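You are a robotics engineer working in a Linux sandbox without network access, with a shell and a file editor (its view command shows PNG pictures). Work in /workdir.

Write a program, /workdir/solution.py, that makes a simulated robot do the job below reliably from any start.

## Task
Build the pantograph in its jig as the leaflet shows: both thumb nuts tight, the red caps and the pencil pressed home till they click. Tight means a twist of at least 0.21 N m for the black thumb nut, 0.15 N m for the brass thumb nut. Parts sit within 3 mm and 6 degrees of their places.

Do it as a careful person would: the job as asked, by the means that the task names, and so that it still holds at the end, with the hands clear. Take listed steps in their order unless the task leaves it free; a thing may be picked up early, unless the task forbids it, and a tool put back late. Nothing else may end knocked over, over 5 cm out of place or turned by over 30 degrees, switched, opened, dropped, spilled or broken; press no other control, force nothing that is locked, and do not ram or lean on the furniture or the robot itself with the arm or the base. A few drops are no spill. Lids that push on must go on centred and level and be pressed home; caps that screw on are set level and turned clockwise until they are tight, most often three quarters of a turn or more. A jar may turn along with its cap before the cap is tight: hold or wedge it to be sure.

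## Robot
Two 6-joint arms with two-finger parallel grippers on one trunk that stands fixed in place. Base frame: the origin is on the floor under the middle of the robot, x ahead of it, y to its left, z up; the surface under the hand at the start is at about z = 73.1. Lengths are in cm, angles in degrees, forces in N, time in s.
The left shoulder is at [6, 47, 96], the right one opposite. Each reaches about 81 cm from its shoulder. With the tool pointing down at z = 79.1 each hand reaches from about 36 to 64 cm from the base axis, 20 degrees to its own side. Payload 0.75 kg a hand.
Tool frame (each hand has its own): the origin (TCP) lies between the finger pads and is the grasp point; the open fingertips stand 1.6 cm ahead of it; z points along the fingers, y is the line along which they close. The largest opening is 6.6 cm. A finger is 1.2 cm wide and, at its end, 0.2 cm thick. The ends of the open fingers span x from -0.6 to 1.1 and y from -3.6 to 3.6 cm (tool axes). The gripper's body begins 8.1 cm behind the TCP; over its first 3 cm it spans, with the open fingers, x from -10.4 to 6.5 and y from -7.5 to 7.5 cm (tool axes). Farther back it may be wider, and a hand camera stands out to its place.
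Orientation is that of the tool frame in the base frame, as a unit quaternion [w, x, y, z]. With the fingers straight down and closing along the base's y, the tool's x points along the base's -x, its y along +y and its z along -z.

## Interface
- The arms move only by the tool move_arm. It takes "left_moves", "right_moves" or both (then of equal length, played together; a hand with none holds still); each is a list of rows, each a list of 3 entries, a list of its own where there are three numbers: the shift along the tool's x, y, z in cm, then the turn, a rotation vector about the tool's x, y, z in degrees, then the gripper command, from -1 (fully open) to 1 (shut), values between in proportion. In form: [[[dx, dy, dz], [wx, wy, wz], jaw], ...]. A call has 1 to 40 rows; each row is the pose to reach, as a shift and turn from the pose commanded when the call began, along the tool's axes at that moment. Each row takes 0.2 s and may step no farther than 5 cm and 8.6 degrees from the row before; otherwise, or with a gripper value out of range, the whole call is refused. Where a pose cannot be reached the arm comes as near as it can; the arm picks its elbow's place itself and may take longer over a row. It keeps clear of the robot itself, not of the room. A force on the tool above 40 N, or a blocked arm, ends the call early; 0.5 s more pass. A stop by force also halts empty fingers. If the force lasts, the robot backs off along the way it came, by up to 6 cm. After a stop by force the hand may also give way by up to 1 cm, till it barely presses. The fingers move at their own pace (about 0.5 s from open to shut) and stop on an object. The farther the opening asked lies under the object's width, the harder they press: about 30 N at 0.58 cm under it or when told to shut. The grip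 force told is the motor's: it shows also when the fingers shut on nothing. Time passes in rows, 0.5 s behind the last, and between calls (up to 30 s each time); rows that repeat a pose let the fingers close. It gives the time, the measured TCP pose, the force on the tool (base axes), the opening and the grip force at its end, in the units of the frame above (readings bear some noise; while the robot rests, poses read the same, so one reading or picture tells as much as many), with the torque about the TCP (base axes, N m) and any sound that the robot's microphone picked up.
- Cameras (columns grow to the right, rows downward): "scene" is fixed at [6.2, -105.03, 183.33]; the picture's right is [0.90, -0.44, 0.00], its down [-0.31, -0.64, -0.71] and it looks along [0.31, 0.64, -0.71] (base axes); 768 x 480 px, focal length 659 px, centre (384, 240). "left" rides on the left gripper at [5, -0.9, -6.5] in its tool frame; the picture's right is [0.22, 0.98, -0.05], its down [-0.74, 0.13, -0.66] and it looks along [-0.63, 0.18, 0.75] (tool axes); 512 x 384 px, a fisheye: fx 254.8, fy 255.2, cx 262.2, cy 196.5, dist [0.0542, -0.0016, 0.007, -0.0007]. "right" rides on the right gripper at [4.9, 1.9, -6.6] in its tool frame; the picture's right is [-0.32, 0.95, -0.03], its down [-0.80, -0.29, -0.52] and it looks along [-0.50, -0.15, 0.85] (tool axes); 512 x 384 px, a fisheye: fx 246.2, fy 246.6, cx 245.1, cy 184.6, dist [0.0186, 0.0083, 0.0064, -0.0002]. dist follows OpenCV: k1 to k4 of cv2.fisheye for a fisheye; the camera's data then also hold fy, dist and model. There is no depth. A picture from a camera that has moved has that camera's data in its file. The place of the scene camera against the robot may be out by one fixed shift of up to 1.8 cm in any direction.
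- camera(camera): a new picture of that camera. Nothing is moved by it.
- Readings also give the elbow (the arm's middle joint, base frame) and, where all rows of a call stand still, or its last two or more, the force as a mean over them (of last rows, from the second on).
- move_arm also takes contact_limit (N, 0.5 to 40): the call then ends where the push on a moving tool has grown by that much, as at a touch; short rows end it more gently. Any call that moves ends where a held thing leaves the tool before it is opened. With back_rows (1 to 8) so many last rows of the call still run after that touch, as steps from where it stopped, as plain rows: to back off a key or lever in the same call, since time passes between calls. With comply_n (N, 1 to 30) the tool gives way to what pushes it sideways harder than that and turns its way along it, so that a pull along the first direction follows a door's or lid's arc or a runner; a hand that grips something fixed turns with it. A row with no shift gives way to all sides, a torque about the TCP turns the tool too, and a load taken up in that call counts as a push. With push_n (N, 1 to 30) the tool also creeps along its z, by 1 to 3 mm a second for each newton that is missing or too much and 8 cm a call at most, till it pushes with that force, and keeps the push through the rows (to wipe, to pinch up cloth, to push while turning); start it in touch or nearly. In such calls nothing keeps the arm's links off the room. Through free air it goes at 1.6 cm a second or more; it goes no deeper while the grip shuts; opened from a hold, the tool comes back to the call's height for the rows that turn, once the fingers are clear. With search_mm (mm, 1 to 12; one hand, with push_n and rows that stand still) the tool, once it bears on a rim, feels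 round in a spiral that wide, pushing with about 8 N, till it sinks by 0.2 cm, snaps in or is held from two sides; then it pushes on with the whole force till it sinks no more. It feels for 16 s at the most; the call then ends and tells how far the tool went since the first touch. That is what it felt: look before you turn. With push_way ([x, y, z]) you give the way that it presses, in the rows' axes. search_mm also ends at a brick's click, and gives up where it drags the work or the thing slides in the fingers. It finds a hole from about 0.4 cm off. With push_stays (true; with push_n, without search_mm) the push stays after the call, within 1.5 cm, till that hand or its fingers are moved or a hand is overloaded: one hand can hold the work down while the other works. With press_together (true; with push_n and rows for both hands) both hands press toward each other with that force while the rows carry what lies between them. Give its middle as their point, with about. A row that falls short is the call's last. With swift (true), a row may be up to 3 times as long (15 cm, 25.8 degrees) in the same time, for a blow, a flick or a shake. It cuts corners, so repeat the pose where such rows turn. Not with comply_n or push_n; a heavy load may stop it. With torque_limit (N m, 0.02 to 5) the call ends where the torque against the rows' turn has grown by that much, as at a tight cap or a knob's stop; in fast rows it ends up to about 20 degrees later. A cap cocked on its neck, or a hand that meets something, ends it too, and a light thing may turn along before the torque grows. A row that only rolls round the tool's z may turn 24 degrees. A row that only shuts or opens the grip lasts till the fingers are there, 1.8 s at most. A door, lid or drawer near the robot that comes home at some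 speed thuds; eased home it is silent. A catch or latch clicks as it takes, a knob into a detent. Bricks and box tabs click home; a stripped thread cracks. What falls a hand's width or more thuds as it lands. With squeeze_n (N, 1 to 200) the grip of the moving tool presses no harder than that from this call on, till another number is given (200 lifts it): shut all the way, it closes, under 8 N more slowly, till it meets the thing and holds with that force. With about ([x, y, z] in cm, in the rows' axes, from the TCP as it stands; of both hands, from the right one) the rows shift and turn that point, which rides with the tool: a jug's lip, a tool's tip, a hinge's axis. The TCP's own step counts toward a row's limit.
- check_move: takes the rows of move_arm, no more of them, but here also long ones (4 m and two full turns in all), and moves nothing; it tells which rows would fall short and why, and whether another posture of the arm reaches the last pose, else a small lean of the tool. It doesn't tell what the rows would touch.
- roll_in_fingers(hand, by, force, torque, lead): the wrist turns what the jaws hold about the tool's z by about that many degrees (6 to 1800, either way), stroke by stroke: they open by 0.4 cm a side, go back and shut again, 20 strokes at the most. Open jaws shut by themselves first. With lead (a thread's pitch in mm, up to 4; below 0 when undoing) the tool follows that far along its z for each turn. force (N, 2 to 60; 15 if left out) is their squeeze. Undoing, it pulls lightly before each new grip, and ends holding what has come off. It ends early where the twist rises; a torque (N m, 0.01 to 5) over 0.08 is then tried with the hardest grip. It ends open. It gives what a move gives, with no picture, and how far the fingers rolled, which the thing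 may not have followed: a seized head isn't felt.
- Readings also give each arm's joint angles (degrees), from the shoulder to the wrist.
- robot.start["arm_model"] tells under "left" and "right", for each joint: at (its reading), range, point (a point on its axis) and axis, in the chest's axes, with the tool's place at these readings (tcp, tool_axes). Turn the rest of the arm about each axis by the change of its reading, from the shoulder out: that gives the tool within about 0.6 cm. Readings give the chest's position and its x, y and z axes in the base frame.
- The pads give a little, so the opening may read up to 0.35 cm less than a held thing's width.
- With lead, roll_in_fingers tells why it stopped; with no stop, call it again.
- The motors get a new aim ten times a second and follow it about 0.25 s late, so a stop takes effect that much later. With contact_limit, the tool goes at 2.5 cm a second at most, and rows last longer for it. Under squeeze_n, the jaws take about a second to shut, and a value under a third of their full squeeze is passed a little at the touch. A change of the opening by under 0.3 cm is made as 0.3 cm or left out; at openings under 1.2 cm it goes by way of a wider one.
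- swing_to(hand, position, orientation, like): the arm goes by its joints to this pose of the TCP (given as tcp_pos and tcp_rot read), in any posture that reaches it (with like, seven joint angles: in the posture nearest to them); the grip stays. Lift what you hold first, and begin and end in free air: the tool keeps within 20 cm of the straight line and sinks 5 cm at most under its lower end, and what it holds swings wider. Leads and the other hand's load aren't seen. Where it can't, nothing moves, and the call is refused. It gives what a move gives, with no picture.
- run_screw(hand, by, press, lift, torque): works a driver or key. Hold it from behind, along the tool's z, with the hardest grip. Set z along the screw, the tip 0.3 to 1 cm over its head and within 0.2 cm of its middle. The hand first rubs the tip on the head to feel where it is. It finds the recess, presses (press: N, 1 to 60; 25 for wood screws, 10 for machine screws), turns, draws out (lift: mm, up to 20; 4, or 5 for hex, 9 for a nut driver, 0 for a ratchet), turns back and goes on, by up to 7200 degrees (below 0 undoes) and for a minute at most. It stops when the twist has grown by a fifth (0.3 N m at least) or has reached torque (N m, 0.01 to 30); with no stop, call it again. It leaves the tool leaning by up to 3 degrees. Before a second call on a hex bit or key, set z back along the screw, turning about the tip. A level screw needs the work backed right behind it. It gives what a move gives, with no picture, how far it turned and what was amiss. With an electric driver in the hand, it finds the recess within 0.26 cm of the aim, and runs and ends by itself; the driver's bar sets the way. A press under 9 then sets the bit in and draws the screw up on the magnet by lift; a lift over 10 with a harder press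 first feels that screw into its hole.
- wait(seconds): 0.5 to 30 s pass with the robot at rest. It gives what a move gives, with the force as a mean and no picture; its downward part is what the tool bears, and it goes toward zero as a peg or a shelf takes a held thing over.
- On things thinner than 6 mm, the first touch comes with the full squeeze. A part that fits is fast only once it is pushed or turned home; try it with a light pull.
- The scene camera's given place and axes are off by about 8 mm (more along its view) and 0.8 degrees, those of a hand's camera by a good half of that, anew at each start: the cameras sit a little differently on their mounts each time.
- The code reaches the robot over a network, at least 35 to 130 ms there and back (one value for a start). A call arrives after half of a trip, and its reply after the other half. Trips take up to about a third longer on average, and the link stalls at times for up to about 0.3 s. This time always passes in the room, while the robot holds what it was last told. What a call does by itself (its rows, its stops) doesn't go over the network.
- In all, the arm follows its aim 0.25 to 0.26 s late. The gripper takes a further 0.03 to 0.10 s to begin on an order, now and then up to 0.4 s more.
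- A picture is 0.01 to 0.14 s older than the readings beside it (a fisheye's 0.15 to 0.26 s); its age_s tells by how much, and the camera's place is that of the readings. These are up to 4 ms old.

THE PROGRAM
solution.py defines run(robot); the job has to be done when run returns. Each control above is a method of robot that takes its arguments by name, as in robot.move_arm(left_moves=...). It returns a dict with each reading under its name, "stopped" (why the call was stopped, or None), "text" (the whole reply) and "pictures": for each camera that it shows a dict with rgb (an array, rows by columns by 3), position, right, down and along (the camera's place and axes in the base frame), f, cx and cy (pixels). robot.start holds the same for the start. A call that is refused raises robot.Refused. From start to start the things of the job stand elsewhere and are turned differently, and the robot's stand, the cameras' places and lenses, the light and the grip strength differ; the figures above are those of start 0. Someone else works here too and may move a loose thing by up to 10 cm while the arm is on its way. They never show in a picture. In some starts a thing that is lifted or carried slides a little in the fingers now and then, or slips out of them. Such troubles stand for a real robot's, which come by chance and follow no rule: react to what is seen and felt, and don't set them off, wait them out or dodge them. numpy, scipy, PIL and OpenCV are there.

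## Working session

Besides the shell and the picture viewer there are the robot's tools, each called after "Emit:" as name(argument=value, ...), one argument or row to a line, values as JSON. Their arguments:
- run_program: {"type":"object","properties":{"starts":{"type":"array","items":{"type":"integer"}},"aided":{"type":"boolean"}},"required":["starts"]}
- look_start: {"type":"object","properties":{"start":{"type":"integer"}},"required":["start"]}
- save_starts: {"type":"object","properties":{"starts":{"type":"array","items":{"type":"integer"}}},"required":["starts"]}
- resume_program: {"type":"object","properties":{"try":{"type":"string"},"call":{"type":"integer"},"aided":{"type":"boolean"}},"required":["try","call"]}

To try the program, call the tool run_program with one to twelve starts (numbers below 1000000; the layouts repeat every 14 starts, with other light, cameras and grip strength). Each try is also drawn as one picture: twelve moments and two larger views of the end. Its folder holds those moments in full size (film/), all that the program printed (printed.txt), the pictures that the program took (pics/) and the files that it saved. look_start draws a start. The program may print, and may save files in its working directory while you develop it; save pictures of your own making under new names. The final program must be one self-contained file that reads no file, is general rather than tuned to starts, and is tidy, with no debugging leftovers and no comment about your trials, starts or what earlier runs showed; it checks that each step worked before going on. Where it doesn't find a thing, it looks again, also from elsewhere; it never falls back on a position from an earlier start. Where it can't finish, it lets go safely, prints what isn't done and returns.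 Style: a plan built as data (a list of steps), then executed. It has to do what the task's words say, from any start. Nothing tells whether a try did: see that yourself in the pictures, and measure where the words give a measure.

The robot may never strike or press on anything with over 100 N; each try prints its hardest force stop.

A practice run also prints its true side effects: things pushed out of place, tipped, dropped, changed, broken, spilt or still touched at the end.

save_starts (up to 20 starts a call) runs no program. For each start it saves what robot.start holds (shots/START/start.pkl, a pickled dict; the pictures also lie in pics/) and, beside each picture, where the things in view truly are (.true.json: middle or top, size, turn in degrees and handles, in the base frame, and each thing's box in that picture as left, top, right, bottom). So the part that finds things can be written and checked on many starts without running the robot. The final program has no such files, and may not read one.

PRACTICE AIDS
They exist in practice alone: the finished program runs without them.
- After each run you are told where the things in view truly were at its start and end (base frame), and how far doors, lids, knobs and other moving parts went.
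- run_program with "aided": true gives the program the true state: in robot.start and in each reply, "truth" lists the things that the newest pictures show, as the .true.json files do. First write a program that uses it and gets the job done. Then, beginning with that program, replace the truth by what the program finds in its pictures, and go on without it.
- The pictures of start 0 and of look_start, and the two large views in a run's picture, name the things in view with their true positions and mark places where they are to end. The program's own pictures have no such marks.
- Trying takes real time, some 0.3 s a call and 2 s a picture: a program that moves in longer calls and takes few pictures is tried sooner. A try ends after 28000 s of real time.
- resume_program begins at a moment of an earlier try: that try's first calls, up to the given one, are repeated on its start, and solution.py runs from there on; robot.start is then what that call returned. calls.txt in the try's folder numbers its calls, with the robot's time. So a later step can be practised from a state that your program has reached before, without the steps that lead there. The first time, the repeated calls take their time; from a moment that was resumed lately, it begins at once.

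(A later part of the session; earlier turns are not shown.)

View /workdir/tmp/a.png

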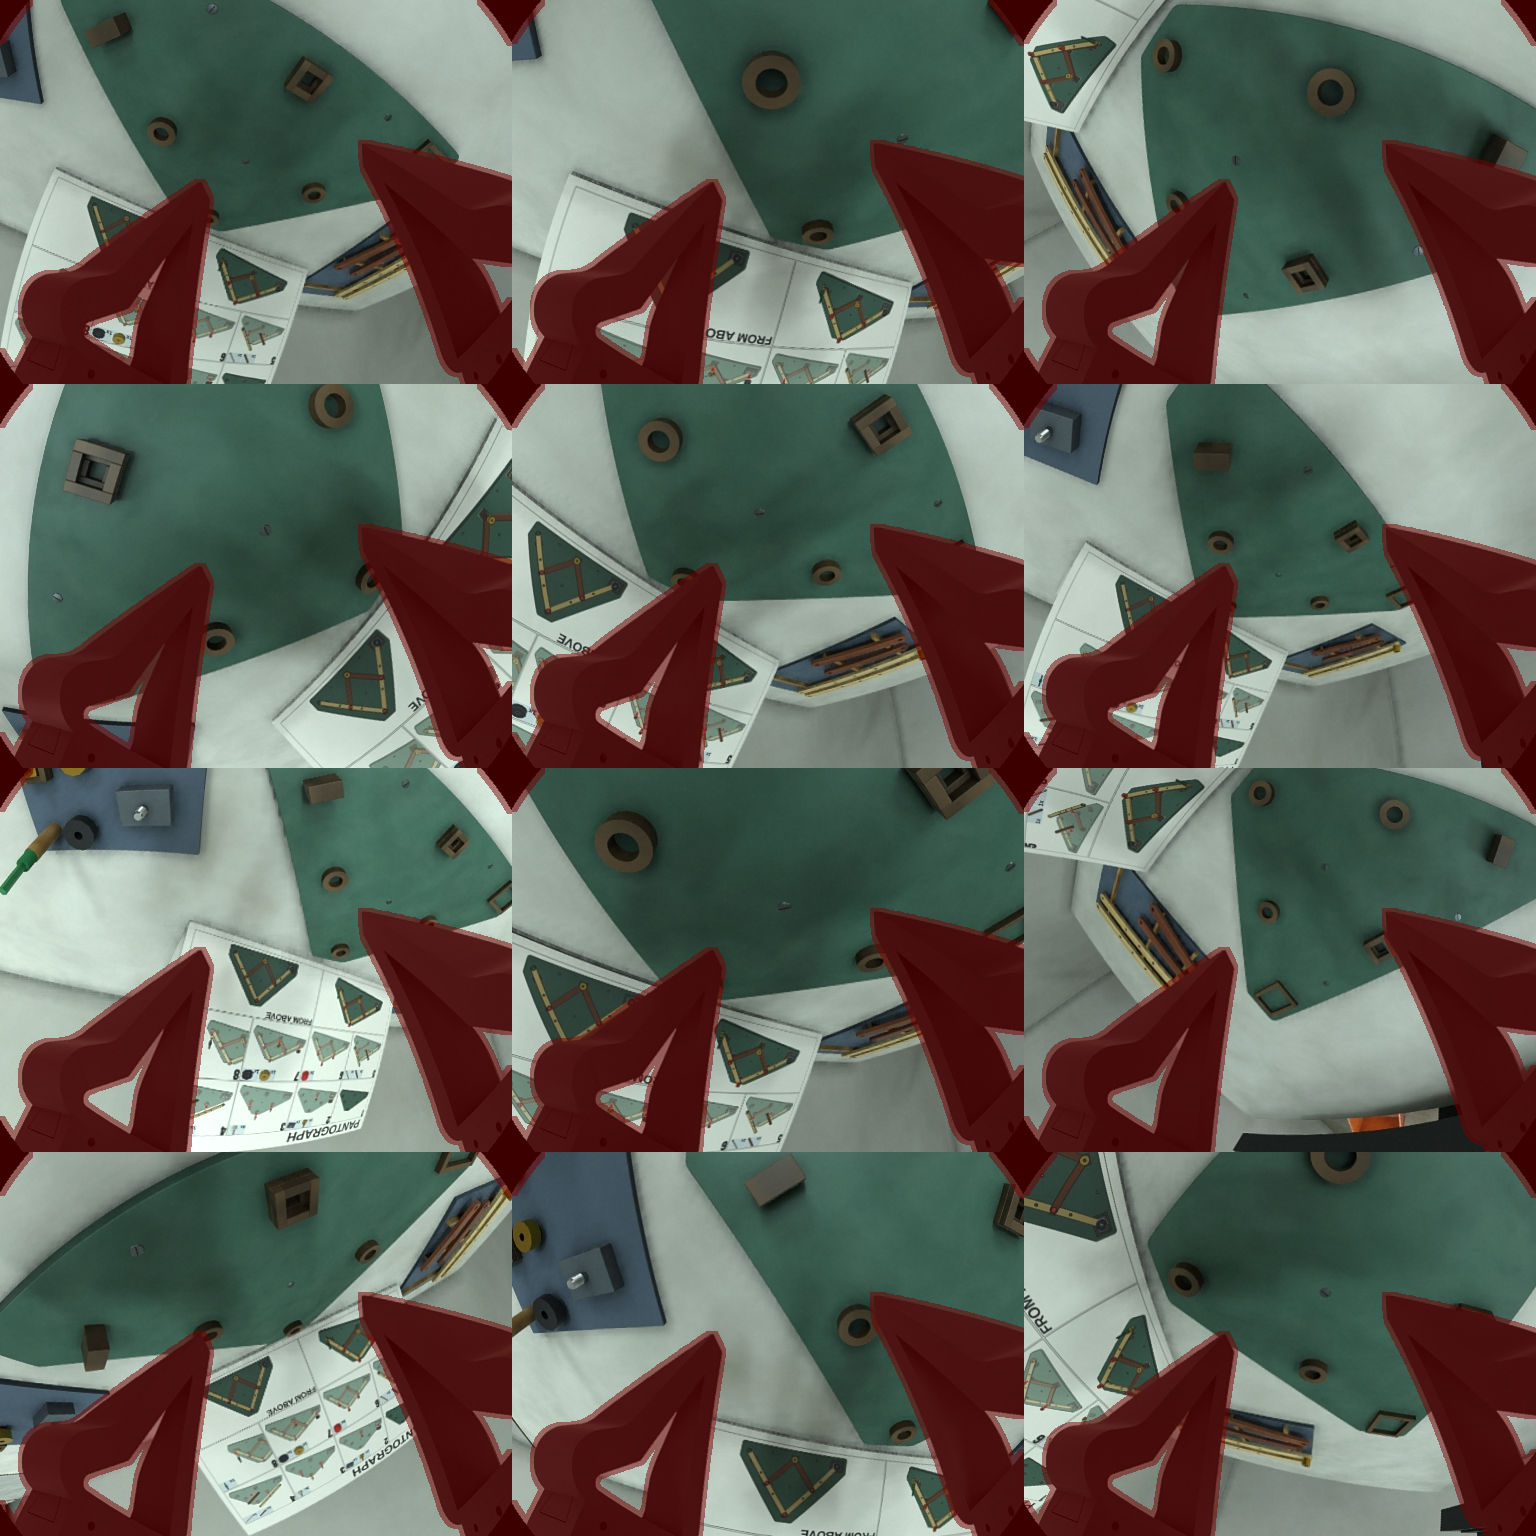

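```bash
cd /workdir; ls -la . dev runs; wc -l dev/*.py
```

```text
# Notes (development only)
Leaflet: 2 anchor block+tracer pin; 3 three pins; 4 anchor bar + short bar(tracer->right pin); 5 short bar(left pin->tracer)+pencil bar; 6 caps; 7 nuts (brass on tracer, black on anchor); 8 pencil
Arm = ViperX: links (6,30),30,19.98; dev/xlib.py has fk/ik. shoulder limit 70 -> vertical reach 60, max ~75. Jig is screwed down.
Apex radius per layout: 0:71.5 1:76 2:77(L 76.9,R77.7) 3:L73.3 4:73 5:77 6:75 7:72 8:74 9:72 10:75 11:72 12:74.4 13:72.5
Overhead posture is BLOCKED (arm near body at q1<-93.5): not usable. Far apex ideas: tilted pin insertion, fingertip grips, press via held nut.
.:
total 44
drwxr-xr-x  8 agent agent 4096 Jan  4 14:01 .
drwxr-xr-x 22 root  root  4096 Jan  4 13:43 ..
drwxr-xr-x  2 agent agent 4096 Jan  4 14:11 dev
drwxr-xr-x  2 agent agent 4096 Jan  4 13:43 pics
drwxr-xr-x 11 agent agent 4096 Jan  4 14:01 runs
drwxr-xr-x 36 agent agent 4096 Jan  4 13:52 shots
-rw-r--r--  1 agent agent 7193 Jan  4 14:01 solution.py
drwxr-xr-x  3 agent agent 4096 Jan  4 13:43 start0
drwxr-xr-x  2 agent agent 4096 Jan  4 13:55 tmp

dev:
total 64
drwxr-xr-x 2 agent agent 4096 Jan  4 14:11 .
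drwxr-xr-x 8 agent agent 4096 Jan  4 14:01 ..
-rw-r--r-- 1 agent agent  984 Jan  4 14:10 crops.py
-rw-r--r-- 1 agent agent  701 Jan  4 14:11 data.py
-rw-r--r-- 1 agent agent 2280 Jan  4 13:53 jigpos.py
-rw-r--r-- 1 agent agent  916 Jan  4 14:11 models.py
-rw-r--r-- 1 agent agent  545 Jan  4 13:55 mont.py
-rw-r--r-- 1 agent agent 1153 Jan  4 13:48 util.py
-rw-r--r-- 1 agent agent 7199 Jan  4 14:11 vis.py
-rw-r--r-- 1 agent agent 1117 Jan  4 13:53 x2.py
-rw-r--r-- 1 agent agent  996 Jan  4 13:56 x3.py
-rw-r--r-- 1 agent agent 1247 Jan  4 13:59 x4.py
-rw-r--r-- 1 agent agent 2374 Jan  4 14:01 x5.py
-rw-r--r-- 1 agent agent 4819 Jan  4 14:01 xlib.py

runs:
total 44
drwxr-xr-x 11 agent agent 4096 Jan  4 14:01 .
drwxr-xr-x  8 agent agent 4096 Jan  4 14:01 ..
drwxr-xr-x  3 agent agent 4096 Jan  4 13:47 002_start1
drwxr-xr-x  4 agent agent 4096 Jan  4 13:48 003_start0
drwxr-xr-x  4 agent agent 4096 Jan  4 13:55 005_start0
drwxr-xr-x  4 agent agent 4096 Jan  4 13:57 006_start0
drwxr-xr-x  4 agent agent 4096 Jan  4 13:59 007_start5
drwxr-xr-x  4 agent agent 4096 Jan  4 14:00 008_start5
drwxr-xr-x  4 agent agent 4096 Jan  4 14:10 009_start18
drwxr-xr-x  4 agent agent 4096 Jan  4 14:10 009_start25
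drwxr-xr-x  4 agent agent 4096 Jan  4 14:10 009_start6
   18 dev/crops.py
   14 dev/data.py
   46 dev/jigpos.py
   11 dev/models.py
    9 dev/mont.py
   21 dev/util.py
  126 dev/vis.py
   21 dev/x2.py
   19 dev/x3.py
   23 dev/x4.py
   43 dev/x5.py
   82 dev/xlib.py
  433 total
```

```bash
cd /workdir; cat dev/xlib.py; cat dev/vis.py; cat dev/models.py; cat dev/data.py; cat dev/util.py
```

```text
import numpy as np, time, pickle, os
from scipy.spatial.transform import Rotation as Rot
from scipy.optimize import least_squares
np.set_printoptions(precision=2,suppress=True,linewidth=200)
LOG=[]
def quat(q): return Rot.from_quat([q[1],q[2],q[3],q[0]]).as_matrix()
def toq(R):
    q=Rot.from_matrix(R).as_quat(); return [float(v) for v in (q[3],q[0],q[1],q[2])]
DOWN=np.diag([-1.,1,-1])
def Rz(a): return Rot.from_euler('z',a,degrees=True).as_matrix()
def Ry(a): return Rot.from_euler('y',a,degrees=True).as_matrix()
def Rx(a): return Rot.from_euler('x',a,degrees=True).as_matrix()
SH={'left':np.array([6,47,96.]),'right':np.array([6,-47,96.])}
SG={'left':np.array([-1,1,1,-1,1,-1.]),'right':np.ones(6)}
def fk(side,q):
    q=np.asarray(q)*SG[side]
    A=Rz(q[0])@Ry(q[1]); p=SH[side]+A@[6,0,30.]
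    A=A@Ry(q[2]); p=p+A@[0,0,30.]
    A=A@Rz(q[3])@Ry(q[4])@Rz(q[5]); return p+A@[0,0,19.98],A
def ik(side,p,R,q0):
    def f(q):
        a,B=fk(side,q); return np.r_[a-p,Rot.from_matrix(B.T@R).as_rotvec()*10]
    return least_squares(f,q0).x
def lean(side,p,th,roll=0):
    d=np.array(p)-SH[side]; return Rz(np.degrees(np.arctan2(d[1],d[0])))@Ry(180-th)@Rz(roll)
class Arm:
    def __init__(s,robot,side):
        s.r=robot; s.side=side; s.last=robot.start; s.jaw=-1; s.cmd=s.pose(); s.verbose=True
    def pose(s): return np.array(s.last[s.side+'_tcp_pos']),quat(s.last[s.side+'_tcp_rot'])
    def q(s): return np.delete(s.last[s.side+'_joint angles'],2)
    def note(s,r,what):
        s.last=r; p,R=s.pose()
        LOG.append(dict(kind=what,side=s.side,cmd=s.cmd,r={k:v for k,v in r.items() if k not in('pictures','truth')}))
        extra=[l for l in r['text'].split('\n') if not l.startswith(('left_','right_','clock','chest')) and 'joints allow' not in l]
        if s.verbose: print(what,s.side,r['clock'],r['stopped'],'p',p,'err',p-s.cmd[0],Rot.from_matrix(R@s.cmd[1].T).as_rotvec(degrees=True),'F',r[s.side+'_force'],'q',s.q(),'w',r[s.side+'_grip_width'],extra)
    def swing(s,p,R,like=None):
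        k={} if like is None else dict(like=like)
        try: r=s.r.swing_to(hand=s.side,position=[float(v) for v in p],orientation=toq(R),**k)
        except s.r.Refused as e: print('refused',e); return
        s.cmd=(np.array(p,float),R); s.note(r,'swing')
    def rows(s,poses):
        p0,R0=s.cmd
        return [[(R0.T@(p-p0)).tolist(),Rot.from_matrix(R0.T@R).as_rotvec(degrees=True).tolist(),s.jaw] for p,R in poses]
    def play(s,poses,**k):
        r=s.r.move_arm(**{s.side+'_moves':s.rows(poses)},**k); s.cmd=poses[-1]; s.note(r,'move')
        if r['stopped'] or 'out of reach' in r['text']: s.cmd=s.pose()
    def line(s,p,R,step=3,hold=0):
        p0,R0=s.cmd; p=np.array(p,float); w=Rot.from_matrix(R0.T@R).as_rotvec()
        n=int(max(1,np.ceil(np.linalg.norm(p-p0)/step),np.ceil(np.degrees(np.linalg.norm(w))/7)))
        P=[(p0+(p-p0)*t,R0@Rot.from_rotvec(w*t).as_matrix()) for t in np.arange(1,n+1)/n]
        return P+P[-1:]*hold
    def go(s,p,R=None,step=3,hold=0,**k): s.play(s.line(p,s.cmd[1] if R is None else R,step,hold),**k)
    def pic(s,cam=None,tag=''):
        r=s.r.camera(camera=cam or s.side)
        LOG.append(dict(kind='pic',tag=tag,side=s.side,cmd=s.cmd,pic=dict(r['pictures'][cam or s.side]),truth=r.get('truth'),r={k:v for k,v in s.last.items() if k not in('pictures','truth')}))
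def run(robot):
    try: main(robot)
    finally: pickle.dump(LOG,open('log.pkl','wb'))
def jac(side,q):
    p,R=fk(side,q); J=np.zeros((6,6))
    for j in range(6):
        d=np.zeros(6); d[j]=1e-3; a,B=fk(side,q+d)
        J[:3,j]=(a-p)/100/np.radians(1e-3); J[3:,j]=Rot.from_matrix(B@R.T).as_rotvec()/np.radians(1e-3)
    return J
def tau(side,r):
    return jac(side,np.delete(r[side+'_joint angles'],2)).T@np.r_[r[side+'_force'],r[side+'_ft_torque']]
def aik(side,p,R):
    w=np.asarray(p)-19.98*R[:,2]-SH[side]; psi=np.degrees(np.arctan2(w[1],w[0])); rho=np.hypot(w[0],w[1]); D=np.hypot(rho,w[2]); a=np.hypot(6,30)
    if D>60.4: return None
    q1=np.degrees(np.arctan2(rho,w[2])-np.arccos((a*a+D*D-900)/(2*a*D))-np.arctan2(6,30))
    q2=np.degrees(np.pi-np.arccos((a*a+900-D*D)/(60*a))+np.arctan2(6,30))
    M=(Rz(psi)@Ry(q1+q2)).T@R
    q3=np.degrees(np.arctan2(M[1,2],M[0,2])); q3=(q3+90)%180-90
    M=Rz(-q3)@M; q4=np.degrees(np.arctan2(M[0,2],M[2,2])); q5=np.degrees(np.arctan2(M[1,0],M[1,1]))
    if q1>68 or abs(q5)>173 or q4>120: return None
    return np.array([psi,q1,q2,q3,q4,q5])*SG[side]
def jmove(a,q,step=6.):
    q=np.array(q,float); d=np.abs(q-a.qc); n=int(max(1,np.ceil(max(d.sum()/step,d[:3].sum()/3))))
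    P=[fk(a.side,a.qc+(q-a.qc)*t) for t in np.arange(1,n+1)/n]
    for i in range(0,n,40): a.play(P[i:i+40])
    a.qc=q
HULL=np.array([[x,y,z] for x,ys,z in((.6,3.6,1.6),(-.6,3.6,1.6),(6.5,2.5,-7),(2.5,7.5,-6),(-2.5,7.5,-6),(-10.4,2.2,-10.5)) for y in(-ys,ys)])
import numpy as np, cv2
from scipy.spatial import cKDTree
from scipy.spatial.transform import Rotation

def pose(p=(0,0,0), R=None):
    T=np.eye(4); T[:3,3]=p
    if R is not None: T[:3,:3]=R
    return T
def rot(v): return cv2.Rodrigues(np.asarray(v,float))[0]
def rotvec(R): return Rotation.from_matrix(R).as_rotvec()
def inv(T): return pose(-T[:3,:3].T@T[:3,3],T[:3,:3].T)
def apply(T,P): return np.asarray(P)@T[:3,:3].T+T[:3,3]
def unit(v): return v/np.maximum(np.linalg.norm(v,axis=-1,keepdims=True),1e-12)
def nudge(T,d): return pose(T[:3,3]+d[:3],rot(d[3:])@T[:3,:3])

class Lens:
    def __init__(s,p):
        s.f=np.array([p['f'],p.get('fy',p['f'])]); s.c=np.array([p['cx'],p['cy']]); s.k=p.get('dist'); s.size=np.array(p['rgb'].shape[1::-1])
    def project(s,P):
        if s.k is None: return s.c+s.f*P[...,:2]/np.maximum(P[...,2:],1e-3)
        r=np.maximum(np.hypot(P[...,0],P[...,1]),1e-9); t=np.arctan2(r,P[...,2]); t2=np.minimum(t*t,2.5); k=s.k
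        return s.c+s.f*P[...,:2]*(t*(1+t2*(k[0]+t2*(k[1]+t2*(k[2]+t2*k[3]))))/r)[...,None]
    def slope(s,P,n):
        uv=s.project(P)
        return uv,np.stack([((s.project(P+d)-uv)*n).sum(-1) for d in 1e-4*np.eye(3)],-1)*1e4
    def rays(s,uv):
        m=(np.asarray(uv,float)-s.c)/s.f
        if s.k is None: return unit(np.concatenate([m,np.ones_like(m[...,:1])],-1))
        d=np.maximum(np.linalg.norm(m,axis=-1,keepdims=True),1e-9); t=d.copy(); k=s.k
        for _ in range(12):
            t2=t*t; t=.3*t+.7*d/(1+t2*(k[0]+t2*(k[1]+t2*(k[2]+t2*k[3]))))
        return np.concatenate([m/d*np.sin(t),np.cos(t)],-1)

def circle(r,x=0,y=0,n=20):
    a=(np.arange(n)+.5)*2*np.pi/n; r=r*2/(1+np.cos(np.pi/n))
    return np.c_[x+r*np.cos(a),y+r*np.sin(a)]
def oblong(a,b,x=0,y=0,turn=0):
    c,s=np.cos(turn),np.sin(turn)
    return np.array([[a,b],[-a,b],[-a,-b],[a,-b]])@np.array([[c,s],[-s,c]])+[x,y]
def slot(half,r):
    c=circle(r,n=18)[:,::-1][::-1]; return c+np.c_[np.sign(c[:,0])*half,np.zeros(len(c))]
COUNTS={}
class Shape:
    """Convex pieces (outline, z0, z1[, taper]) and flat marks (outline, z)."""
    def __init__(s,pieces,marks=(),key=None):
        E=[]; s.planes=[]; s.balls=[]; s.corners=[]; up=np.array([0,0,1.])
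        for k,(o,z0,z1,*t) in enumerate(pieces):
            n=len(o); m=o.mean(0); lo=np.c_[o,np.full(n,z0)]; hi=np.c_[m+(o-m)*(t[0] if t else 1),np.full(n,z1)]
            N=unit(np.cross(np.roll(lo,-1,0)-lo,hi-lo))
            for i in range(n):
                j=(i+1)%n
                E+=[(hi[i],hi[j],N[i],up,k,0),(lo[i],lo[j],N[i],-up,k,1),(lo[j],hi[j],N[i],N[j],k,2)]
            s.planes.append((np.r_[N,[up,-up]],np.r_[(N*lo).sum(1),z1,-z0])); V=np.r_[lo,hi]; c=V.mean(0)
            s.balls.append((c,np.linalg.norm(V-c,axis=1).max())); s.corners.append(V)
        for k,(o,z) in enumerate(marks):
            V=np.c_[o,np.full(len(o),z)]
            E+=[(V[i-1],V[i],up,up,len(pieces)+k,3) for i in range(len(o))]
        a,b,n1,n2,piece,kind=(np.array(x) for x in zip(*E))
        L=np.linalg.norm(b-a,axis=1); cnt=np.maximum(1,np.round(L/np.where(L>8,.3,.2))).astype(int)
        if key: cnt=COUNTS.setdefault(key,cnt)
        i=np.repeat(np.arange(len(E)),cnt); t=np.concatenate([(np.arange(c)+.5)/c for c in cnt])
        s.P=a[i]+(b-a)[i]*t[:,None]; s.step=((b-a)/cnt[:,None])[i]; s.n1=n1[i]; s.n2=n2[i]; s.piece=piece[i]; s.kind=kind[i]
        s.sharp=((s.n1*s.n2).sum(1)<.5)|(s.kind==3); s.rank=(np.arange(len(i))*0.618034)%1
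    def facing(s,eye):
        v=eye-s.P; a=(v*s.n1).sum(1)>0; b=(v*s.n2).sum(1)>0
        return np.flatnonzero((a^b)|(a&b&s.sharp))
    def hides(s,eye,P,grow=-.01):
        out=np.zeros(len(P),bool); d=P-eye; dd=(d*d).sum(1)
        for (N,h),(c,r) in zip(s.planes,s.balls):
            t=np.clip(d@(c-eye)/dd,0,1); i=np.flatnonzero(np.linalg.norm(eye+d*t[:,None]-c,axis=1)<r+max(grow,0)*2)
            if not len(i): continue
            den=d[i]@N.T; den[np.abs(den)<1e-9]=1e-9; t=(h+grow-N@eye)/den
            out[i]|=np.where(den<0,t,0).max(1)<np.where(den>0,t,1).min(1).clip(None,1)
        return out

class View:
    def __init__(s,pic,mask=None):
        s.lens=Lens(pic); s.rgb=pic['rgb']; im=cv2.GaussianBlur(s.rgb.astype(np.float32),(0,0),.7)
        s.gx=cv2.Sobel(im,-1,1,0,scale=1/8); s.gy=cv2.Sobel(im,-1,0,1,scale=1/8); s.im=im
        s.free=np.ones(im.shape[:2],bool) if mask is None else ~mask
        s.noise=max(.25,float(np.median(np.linalg.norm(s.gx,axis=2)[s.free])))
    def clear(s,uv):
        i=np.round(uv).astype(int); ok=((i>=3)&(i<s.lens.size-3)).all(-1); i=i*ok[...,None]
        return ok&s.free[i[...,1],i[...,0]]
    def profile(s,uv,n,reach):
        t=np.arange(-reach,reach+1); tan=n[:,::-1]*[1,-1]
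        gx=gy=0
        for o in(-1,1):
            m=(uv[:,None]+n[:,None]*t[:,None]+o*.8*tan[:,None]).astype(np.float32)
            gx=gx+cv2.remap(s.gx,m,None,cv2.INTER_LINEAR)/2; gy=gy+cv2.remap(s.gy,m,None,cv2.INTER_LINEAR)/2
        nx,ny=n[:,0,None,None],n[:,1,None,None]
        return np.linalg.norm(gx*nx+gy*ny,axis=2),np.linalg.norm(gx*ny-gy*nx,axis=2),s.clear(m)
    def peaks(s,uv,n,reach):
        g,across,ok=s.profile(uv,n,reach+1); a,b,c=g[:,:-2],g[:,1:-1],g[:,2:]
        good=(b>a)&(b>=c)&(b>2.2*s.noise)&(across[:,1:-1]<.45*b+s.noise)&ok[:,1:-1]
        off=np.arange(-reach,reach+1)+.5*(a-c)/np.minimum(a-2*b+c,-1e-6)
        st=np.where(good,b,0); k=np.argsort(-st,1)[:,:3]
        return np.where(np.take_along_axis(good,k,1),np.take_along_axis(off,k,1),0),np.take_along_axis(st,k,1)/s.noise

def outline(view,things,spacing=3.):
    """things: list of (shape, pose in camera frame). Visible edge samples of each."""
    rows=[]
    for k,(sh,T) in enumerate(things):
        i=sh.facing(inv(T)[:3,3]); P=apply(T,sh.P[i]); uv=view.lens.project(P); ok=view.clear(uv)&(P[:,2]>.5)
        i,P,uv=i[ok],P[ok],uv[ok]
        rows.append((np.full(len(i),k),i,P,uv,(view.lens.project(P+.01*sh.step[i]@T[:3,:3].T)-uv)*100,sh.rank[i],sh.kind[i]))
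    who,i,P,uv,d,rank,kind=(np.concatenate(x) for x in zip(*rows))
    seen=np.ones(len(P),bool)
    for sh,T in things:
        Ti=inv(T); seen[seen]=~sh.hides(Ti[:3,3],apply(Ti,P[seen]))
    who,i,P,uv,d,rank,kind=(x[seen] for x in(who,i,P,uv,d,rank,kind))
    L=np.linalg.norm(d,axis=1); n=unit(d[:,::-1]*[1,-1]); crowd=np.zeros(len(P),bool)
    if len(P):
        a,b=cKDTree(uv).query_pairs(4.5,output_type='ndarray').T
        gap=np.abs(((uv[a]-uv[b])*n[a]).sum(1)); bad=(gap>.6)&(gap<3.6)&(np.abs((n[a]*n[b]).sum(1))>.96)
        crowd[a[bad]]=crowd[b[bad]]=True
    k=rank<L/spacing
    return dict(who=who[k],i=i[k],uv=uv[k],n=n[k],crowd=crowd[k],kind=kind[k])
def assign(off,st,shift,sigma):
    r=off-shift[:,None]; w=st/(st+6)*np.exp(-.5*(r/sigma)**2); tot=w.sum(1)
    return (w*r).sum(1)/np.maximum(tot,1e-12),tot/(tot+.05)*np.minimum(1,(w*st).sum(1)/np.maximum(tot,1e-12)/6)
def draw(view,things,k=3,gamma=.7):
    im=cv2.resize((255*(view.rgb[...,::-1]/255.)**gamma).astype(np.uint8),None,fx=k,fy=k,interpolation=cv2.INTER_CUBIC)
    o=outline(view,things,2.5)
    for (u,v),c in zip(o['uv'],o['crowd']): cv2.circle(im,(int((u+.5)*k*16-8),int((v+.5)*k*16-8)),10,(255,0,255) if c else (0,255,255),-1,cv2.LINE_AA,4)
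    return im
from vis import *
import json,os
D=dict(jt=.93,jx0=-3.7,jy=21.5,jx1=3.3,jx2=24.2,jy2=2.5,jyr=21.5,jx1r=3.3,dx=10.75,dy=9.02,rr=1.35,ri=.75,rh=.8,rh2=.8,rh3=.8,ts=1.35,ti=.78,th=1.3,fa=2.35,fb=2.95,fia=1.75,fib=2.35,fh=.7,bx=3.,by=-15.5,ba=.6,bb=1.,bh=2.,
  sx=-1.3,sy=8.5,sx2=10.7)
if os.path.exists('/workdir/dev/dims.json'): D.update(json.load(open('/workdir/dev/dims.json')))
def jig(D,s=1):
    g=type('G',(),{k:v*s for k,v in D.items()})
    o=np.array([[g.jx0,-g.jyr],[g.jx1r,-g.jyr],[g.jx2,-g.jy2],[g.jx2,g.jy2],[g.jx1,g.jy],[g.jx0,g.jy]])
    R=[(2*g.dx,0,g.rh),(g.dx,g.dy,g.rh2),(g.dx,-g.dy,g.rh3)]
    return Shape([(o,-g.jt,0)]+[(circle(g.rr,x,y),0,h) for x,y,h in R]+[(oblong(g.ts,g.ts),0,g.th),(oblong(g.fa,g.fb,0,2*g.dy),0,g.fh),(oblong(g.ba,g.bb,g.bx,g.by,np.radians(40)),0,g.bh)],
       [(circle(g.ri,x,y),h) for x,y,h in R]+[(oblong(g.ti,g.ti),g.th),(oblong(g.fia,g.fib,0,2*g.dy),g.fh)],key='jig')
from util import *
from vis import *
from xlib import fk,ik,quat,Rz,Ry,Rx
def campose(p):
    R=np.array([p['right'],p['down'],p['along']]).T; u,_,v=np.linalg.svd(R); return pose(p['position'],u@v)
def load(run):
    L=[e for e in pickle.load(open(f'/workdir/runs/{run}/log.pkl','rb')) if e['kind']=='pic' and 'dist' in e['pic']]
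    for s in('left','right'):
        E=[e for e in L if e['side']==s and e['tag']!='finger']
        m=np.percentile(np.array([e['pic']['rgb'].max(2) for e in E]),93,axis=0)<85
        m=cv2.dilate(cv2.morphologyEx(m.astype(np.uint8),cv2.MORPH_CLOSE,np.ones((9,9))),np.ones((9,9)))>0
        for e in E: e['mask']=m
    for e in L: e['C']=campose(e['pic'])
    return L
import numpy as np, cv2, json, pickle, glob
def load_start(i): return pickle.load(open(f'/workdir/shots/{i}/start.pkl','rb'))
def truth(i):
    T={}
    for c in ['scene','left','right']:
        for t in json.load(open(f'/workdir/shots/{i}/pics/000_{c}.true.json'))['things']:
            T[(t['name'],tuple(t.get('centre',[0])))]=t
    return list(T.values())
def proj(p,X):
    R=np.array([p['right'],p['down'],p['along']]); c=(X-np.array(p['position']))@R.T
    if 'dist' in p:
        r=np.hypot(c[...,0],c[...,1]); th=np.arctan2(r,c[...,2]); k=p['dist']; t2=th*th
        s=th*(1+t2*(k[0]+t2*(k[1]+t2*(k[2]+t2*k[3]))))/np.maximum(r,1e-9)
        return np.stack([p['cx']+p['f']*s*c[...,0],p['cy']+p['fy']*s*c[...,1]],-1)
    return np.stack([p['cx']+p['f']*c[...,0]/c[...,2],p['cy']+p['f']*c[...,1]/c[...,2]],-1)
def montage(ims,n,path):
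    ims=list(ims)
    h=max(i.shape[0] for i in ims); w=max(i.shape[1] for i in ims)
    ims=[cv2.copyMakeBorder(i,0,h-i.shape[0],0,w-i.shape[1],cv2.BORDER_CONSTANT) for i in ims]
    while len(ims)%n: ims.append(ims[0]*0)
    cv2.imwrite(path,np.vstack([np.hstack(ims[i:i+n]) for i in range(0,len(ims),n)]))
```

View /workdir/start0/pics/000_scene.png

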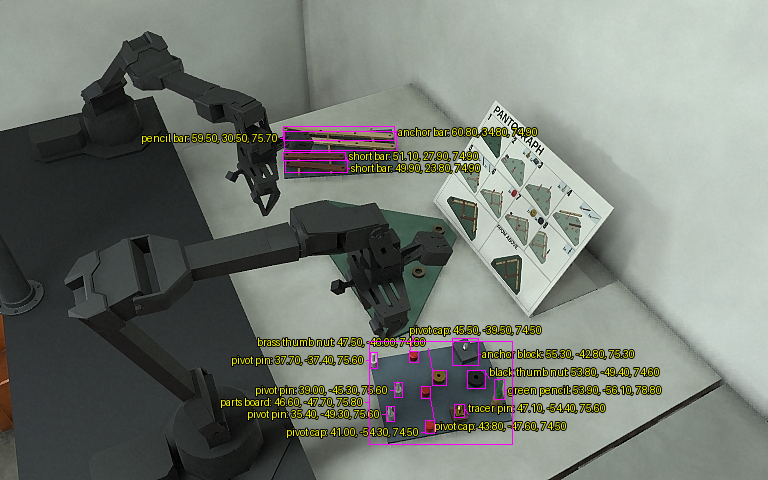

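```bash
cd /workdir; cat dev/x5.py; cat dev/crops.py; cat dev/mont.py; cat shots/0/pics/000_scene.true.json | head -c 5000; cat shots/0/pics/000_right.json
```

```text
def main(robot):
    rng=np.random.default_rng(int(abs(robot.start['left_tcp_pos'][2])*100))
    A={s:Arm(robot,s) for s in('left','right')}
    T={}
    for t in robot.start['truth']: T.setdefault(t['name'],[]).append(t)
    for a in A.values():
        a.verbose=False; a.qc=np.array([10,-5,100,0,60,0.]); a.swing(*fk(a.side,a.qc),like=np.insert(a.qc,2,0).tolist())
    a.pic('scene'); T={}
    for t in LOG[-1]['truth']: T.setdefault(t['name'],[]).append(t)
    zt=T['pivot cap'][0]['foot_top_z'][0]-.6
    pen=np.array(T['green pencil'][0]['centre'])
    def view(a,target,dist,tag,floor=5.5):
        for _ in range(5000):
            th=rng.uniform(-25,45); roll=rng.choice([0,0,rng.uniform(-170,170)]); az=rng.normal()*15
            R=Rz(az)@lean(a.side,target,th,roll)
            d=R@np.array([-.5+rng.uniform(-.05,.35),rng.normal()*.12,.85]); d/=np.linalg.norm(d)
            p=target-d*dist*rng.uniform(.85,1.2)-R@[5,0,-6.75]
            q=aik(a.side,p,R)
            if q is None or abs(q[4])<12: continue
            ok=True
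            for t in np.linspace(0.05,1,20):
                pp,RR=fk(a.side,a.qc+(q-a.qc)*t-[0,4*min(1,5*(1-t)),0,0,0,0]); H=pp+HULL@RR.T
                if H[:,2].min()<zt+floor or H[:,0].max()>71 or ((np.hypot(*(H[:,:2]-pen[:2]).T)<8)&(H[:,2]<zt+12.5)).any(): ok=False;break
            if ok: break
        else: print('no view',tag); return
        up=np.array([0,8,0,0,0,0.])
        P=[]; 
        jmove(a,a.qc-up); jmove(a,q-up); jmove(a,q); a.play([a.cmd]); a.pic(tag=tag)
    for s,a in A.items():
        sg=1 if s=='left' else -1
        p=np.array([33,8*sg,zt+9]); jmove(a,aik(s,p,lean(s,p,-15)))
        for jaw in(-1,-.5,0,.4,.7,1,-1):
            a.jaw=jaw; a.play([a.cmd]*3); a.pic(tag='finger')
        for i in range(30):
            view(a,np.array([rng.uniform(46,62),-4+sg*rng.uniform(-6,16),zt+1]),rng.choice([13,18,25]),'jig')
        jmove(a,[15,10,85,0,60,0.])
        names=['anchor bar','pencil bar','short bar'] if s=='left' else ['anchor block','tracer pin','pivot pin','black thumb nut','brass thumb nut','pivot cap','green pencil']
        for n in names:
            for k in range(4):
                c=np.array(T[n][k%len(T[n])]['centre'])
                if 'bar' in n: c[0]-=(3-k)*4
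                view(a,c,[13,14,17,24][k],n,6.)
        jmove(a,a.qc-[0,15,0,0,0,0]); jmove(a,[10,-5,100,0,60,0.])
import sys; from util import *
ims=[]
for n in ['anchor block','tracer pin','pivot pin','black thumb nut','brass thumb nut','pivot cap','green pencil']:
    C=[]
    for run in('009_start25','009_start18'):
        for e in pickle.load(open(f'../runs/{run}/log.pkl','rb')):
            if e['kind']=='pic' and e['tag']==n:
                for t in e['truth']:
                    if t['name']==n:
                        uv=proj(e['pic'],np.array(t['centre'])); d=np.linalg.norm(e['pic']['position']-t['centre'])
                        if 'box' in t: uv=np.reshape(t['box'],(2,2)).mean(0)
                        C.append((d,uv,e['pic']['rgb'],max(t['size'])))
    C.sort(key=lambda c:c[0])
    for d,uv,im,sz in C[:5]:
        w=int(sz*260/d*1.35)+10
        c=cv2.getRectSubPix(im[...,::-1].copy(),(w,w),(float(int(uv[0])),float(int(uv[1]))))
        ims.append(cv2.resize((255*(c/255.)**.7).astype(np.uint8),(250,250),interpolation=cv2.INTER_CUBIC))
montage(ims,5,'../tmp/a.png')
import sys; from util import *
L=pickle.load(open(glob.glob(f'/workdir/runs/{sys.argv[1]}*/log.pkl')[0],'rb'))
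sel=sys.argv[2] if len(sys.argv)>2 else 'hand'
ims=[]
for i,e in enumerate([e for e in L if e['kind']=='pic']):
    if ('dist' in e['pic'])==(sel=='hand'):
        im=e['pic']['rgb'][...,::-1].copy(); cv2.putText(im,f"{i} {e.get('tag','')}",(5,20),0,.6,(0,0,255),2); ims.append(im)
if len(sys.argv)>3: ims=eval('ims['+sys.argv[3]+']')
montage(ims,3 if sel=='hand' else 2,'/workdir/tmp/a.png' if sel=='hand' else '/workdir/tmp/b.png')
{"time_s": 0.0, "things": [{"name": "anchor block", "centre": [55.3, -42.8, 75.3], "size": [4.7, 3.4, 3.1], "yaw": 87.0, "tilt": 0, "foot_top_z": [73.8, 76.9], "box": [452, 338, 478, 365]}, {"name": "tracer pin", "centre": [47.1, -54.4, 75.6], "size": [1.5, 1.5, 3.6], "yaw": -104.0, "tilt": 0, "foot_top_z": [73.8, 77.4], "box": [454, 404, 464, 417]}, {"name": "pivot pin", "centre": [37.7, -37.4, 75.6], "size": [1.4, 1.4, 3.8], "yaw": 173.0, "tilt": 0, "foot_top_z": [73.8, 77.5], "box": [370, 352, 377, 368]}, {"name": "pivot pin", "centre": [39.0, -45.3, 75.6], "size": [1.4, 1.4, 3.8], "yaw": -62.0, "tilt": 0, "foot_top_z": [73.8, 77.5], "box": [394, 382, 402, 397]}, {"name": "pivot pin", "centre": [35.4, -49.3, 75.6], "size": [1.4, 1.4, 3.8], "yaw": -35.0, "tilt": 0, "foot_top_z": [73.8, 77.5], "box": [386, 406, 394, 421]}, {"name": "anchor bar", "centre": [60.8, 34.8, 74.9], "size": [30.9, 2.0, 0.6], "yaw": -32.0, "tilt": 0, "foot_top_z": [74.6, 75.2], "box": [283, 126, 394, 140]}, {"name": "pencil bar", "centre": [59.5, 30.5, 75.7], "size": [30.9, 2.0, 2.1], "yaw": 147.0, "tilt": 0, "foot_top_z": [74.6, 76.7], "box": [284, 131, 396, 150]}, {"name": "short bar", "centre": [51.1, 27.9, 74.9], "size": [16.5, 2.0, 0.6], "yaw": 152.0, "tilt": 0, "foot_top_z": [74.6, 75.2], "box": [283, 152, 345, 160]}, {"name": "short bar", "centre": [49.9, 23.8, 74.9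], "size": [16.5, 2.0, 0.6], "yaw": 147.0, "tilt": 0, "foot_top_z": [74.6, 75.2], "box": [285, 160, 347, 172]}, {"name": "black thumb nut", "centre": [53.8, -49.4, 74.6], "size": [3.3, 3.3, 1.6], "yaw": 120.0, "tilt": 0, "foot_top_z": [73.8, 75.4], "box": [467, 370, 485, 388]}, {"name": "brass thumb nut", "centre": [47.5, -46.0, 74.6], "size": [2.6, 2.6, 1.6], "yaw": 23.0, "tilt": 0, "foot_top_z": [73.8, 75.4], "box": [432, 370, 446, 385]}, {"name": "pivot cap", "centre": [45.5, -39.5, 74.5], "size": [1.7, 1.7, 1.5], "yaw": -75.0, "tilt": 0, "foot_top_z": [73.8, 75.3], "box": [409, 351, 418, 362]}, {"name": "pivot cap", "centre": [43.8, -47.6, 74.5], "size": [1.7, 1.7, 1.5], "yaw": -125.0, "tilt": 0, "foot_top_z": [73.8, 75.3], "box": [421, 386, 430, 398]}, {"name": "pivot cap", "centre": [41.0, -54.3, 74.5], "size": [1.7, 1.7, 1.5], "yaw": -140.0, "tilt": 0, "foot_top_z": [73.8, 75.3], "box": [425, 420, 434, 433]}, {"name": "green pencil", "centre": [53.9, -56.1, 78.8], "size": [1.3, 1.3, 9.0], "yaw": 166.0, "tilt": 0, "foot_top_z": [74.2, 83.3], "box": [494, 379, 504, 399]}, {"name": "parts board", "centre": [46.6, -47.7, 75.8], "size": [18.2, 23.5, 5.4], "yaw": -104.0, "tilt": 0, "foot_top_z": [73.1, 78.5], "box": [369, 341, 512, 444]}]}{"position": [28.32, -46.38, 110.32], "right": [0.3195, 0.9472, 0.0259], "down": [0.8081, -0.2866, 0.5148], "along": [0.495, -0.1436, -0.857], "f": 246.2, "cx": 245.1, "cy": 184.6, "fy": 246.6, "dist": [0.0186, 0.0083, 0.0064, -0.0002], "model": "fisheye", "age_s": 0.251}
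```

```bash
cd /workdir/dev; python3 mont.py 009_start25 hand 7:37:4; cp ../tmp/a.png ../tmp/m1.png; python3 crops.py; cp ../tmp/a.png ../tmp/m2.png
```

```text
(no output)
```

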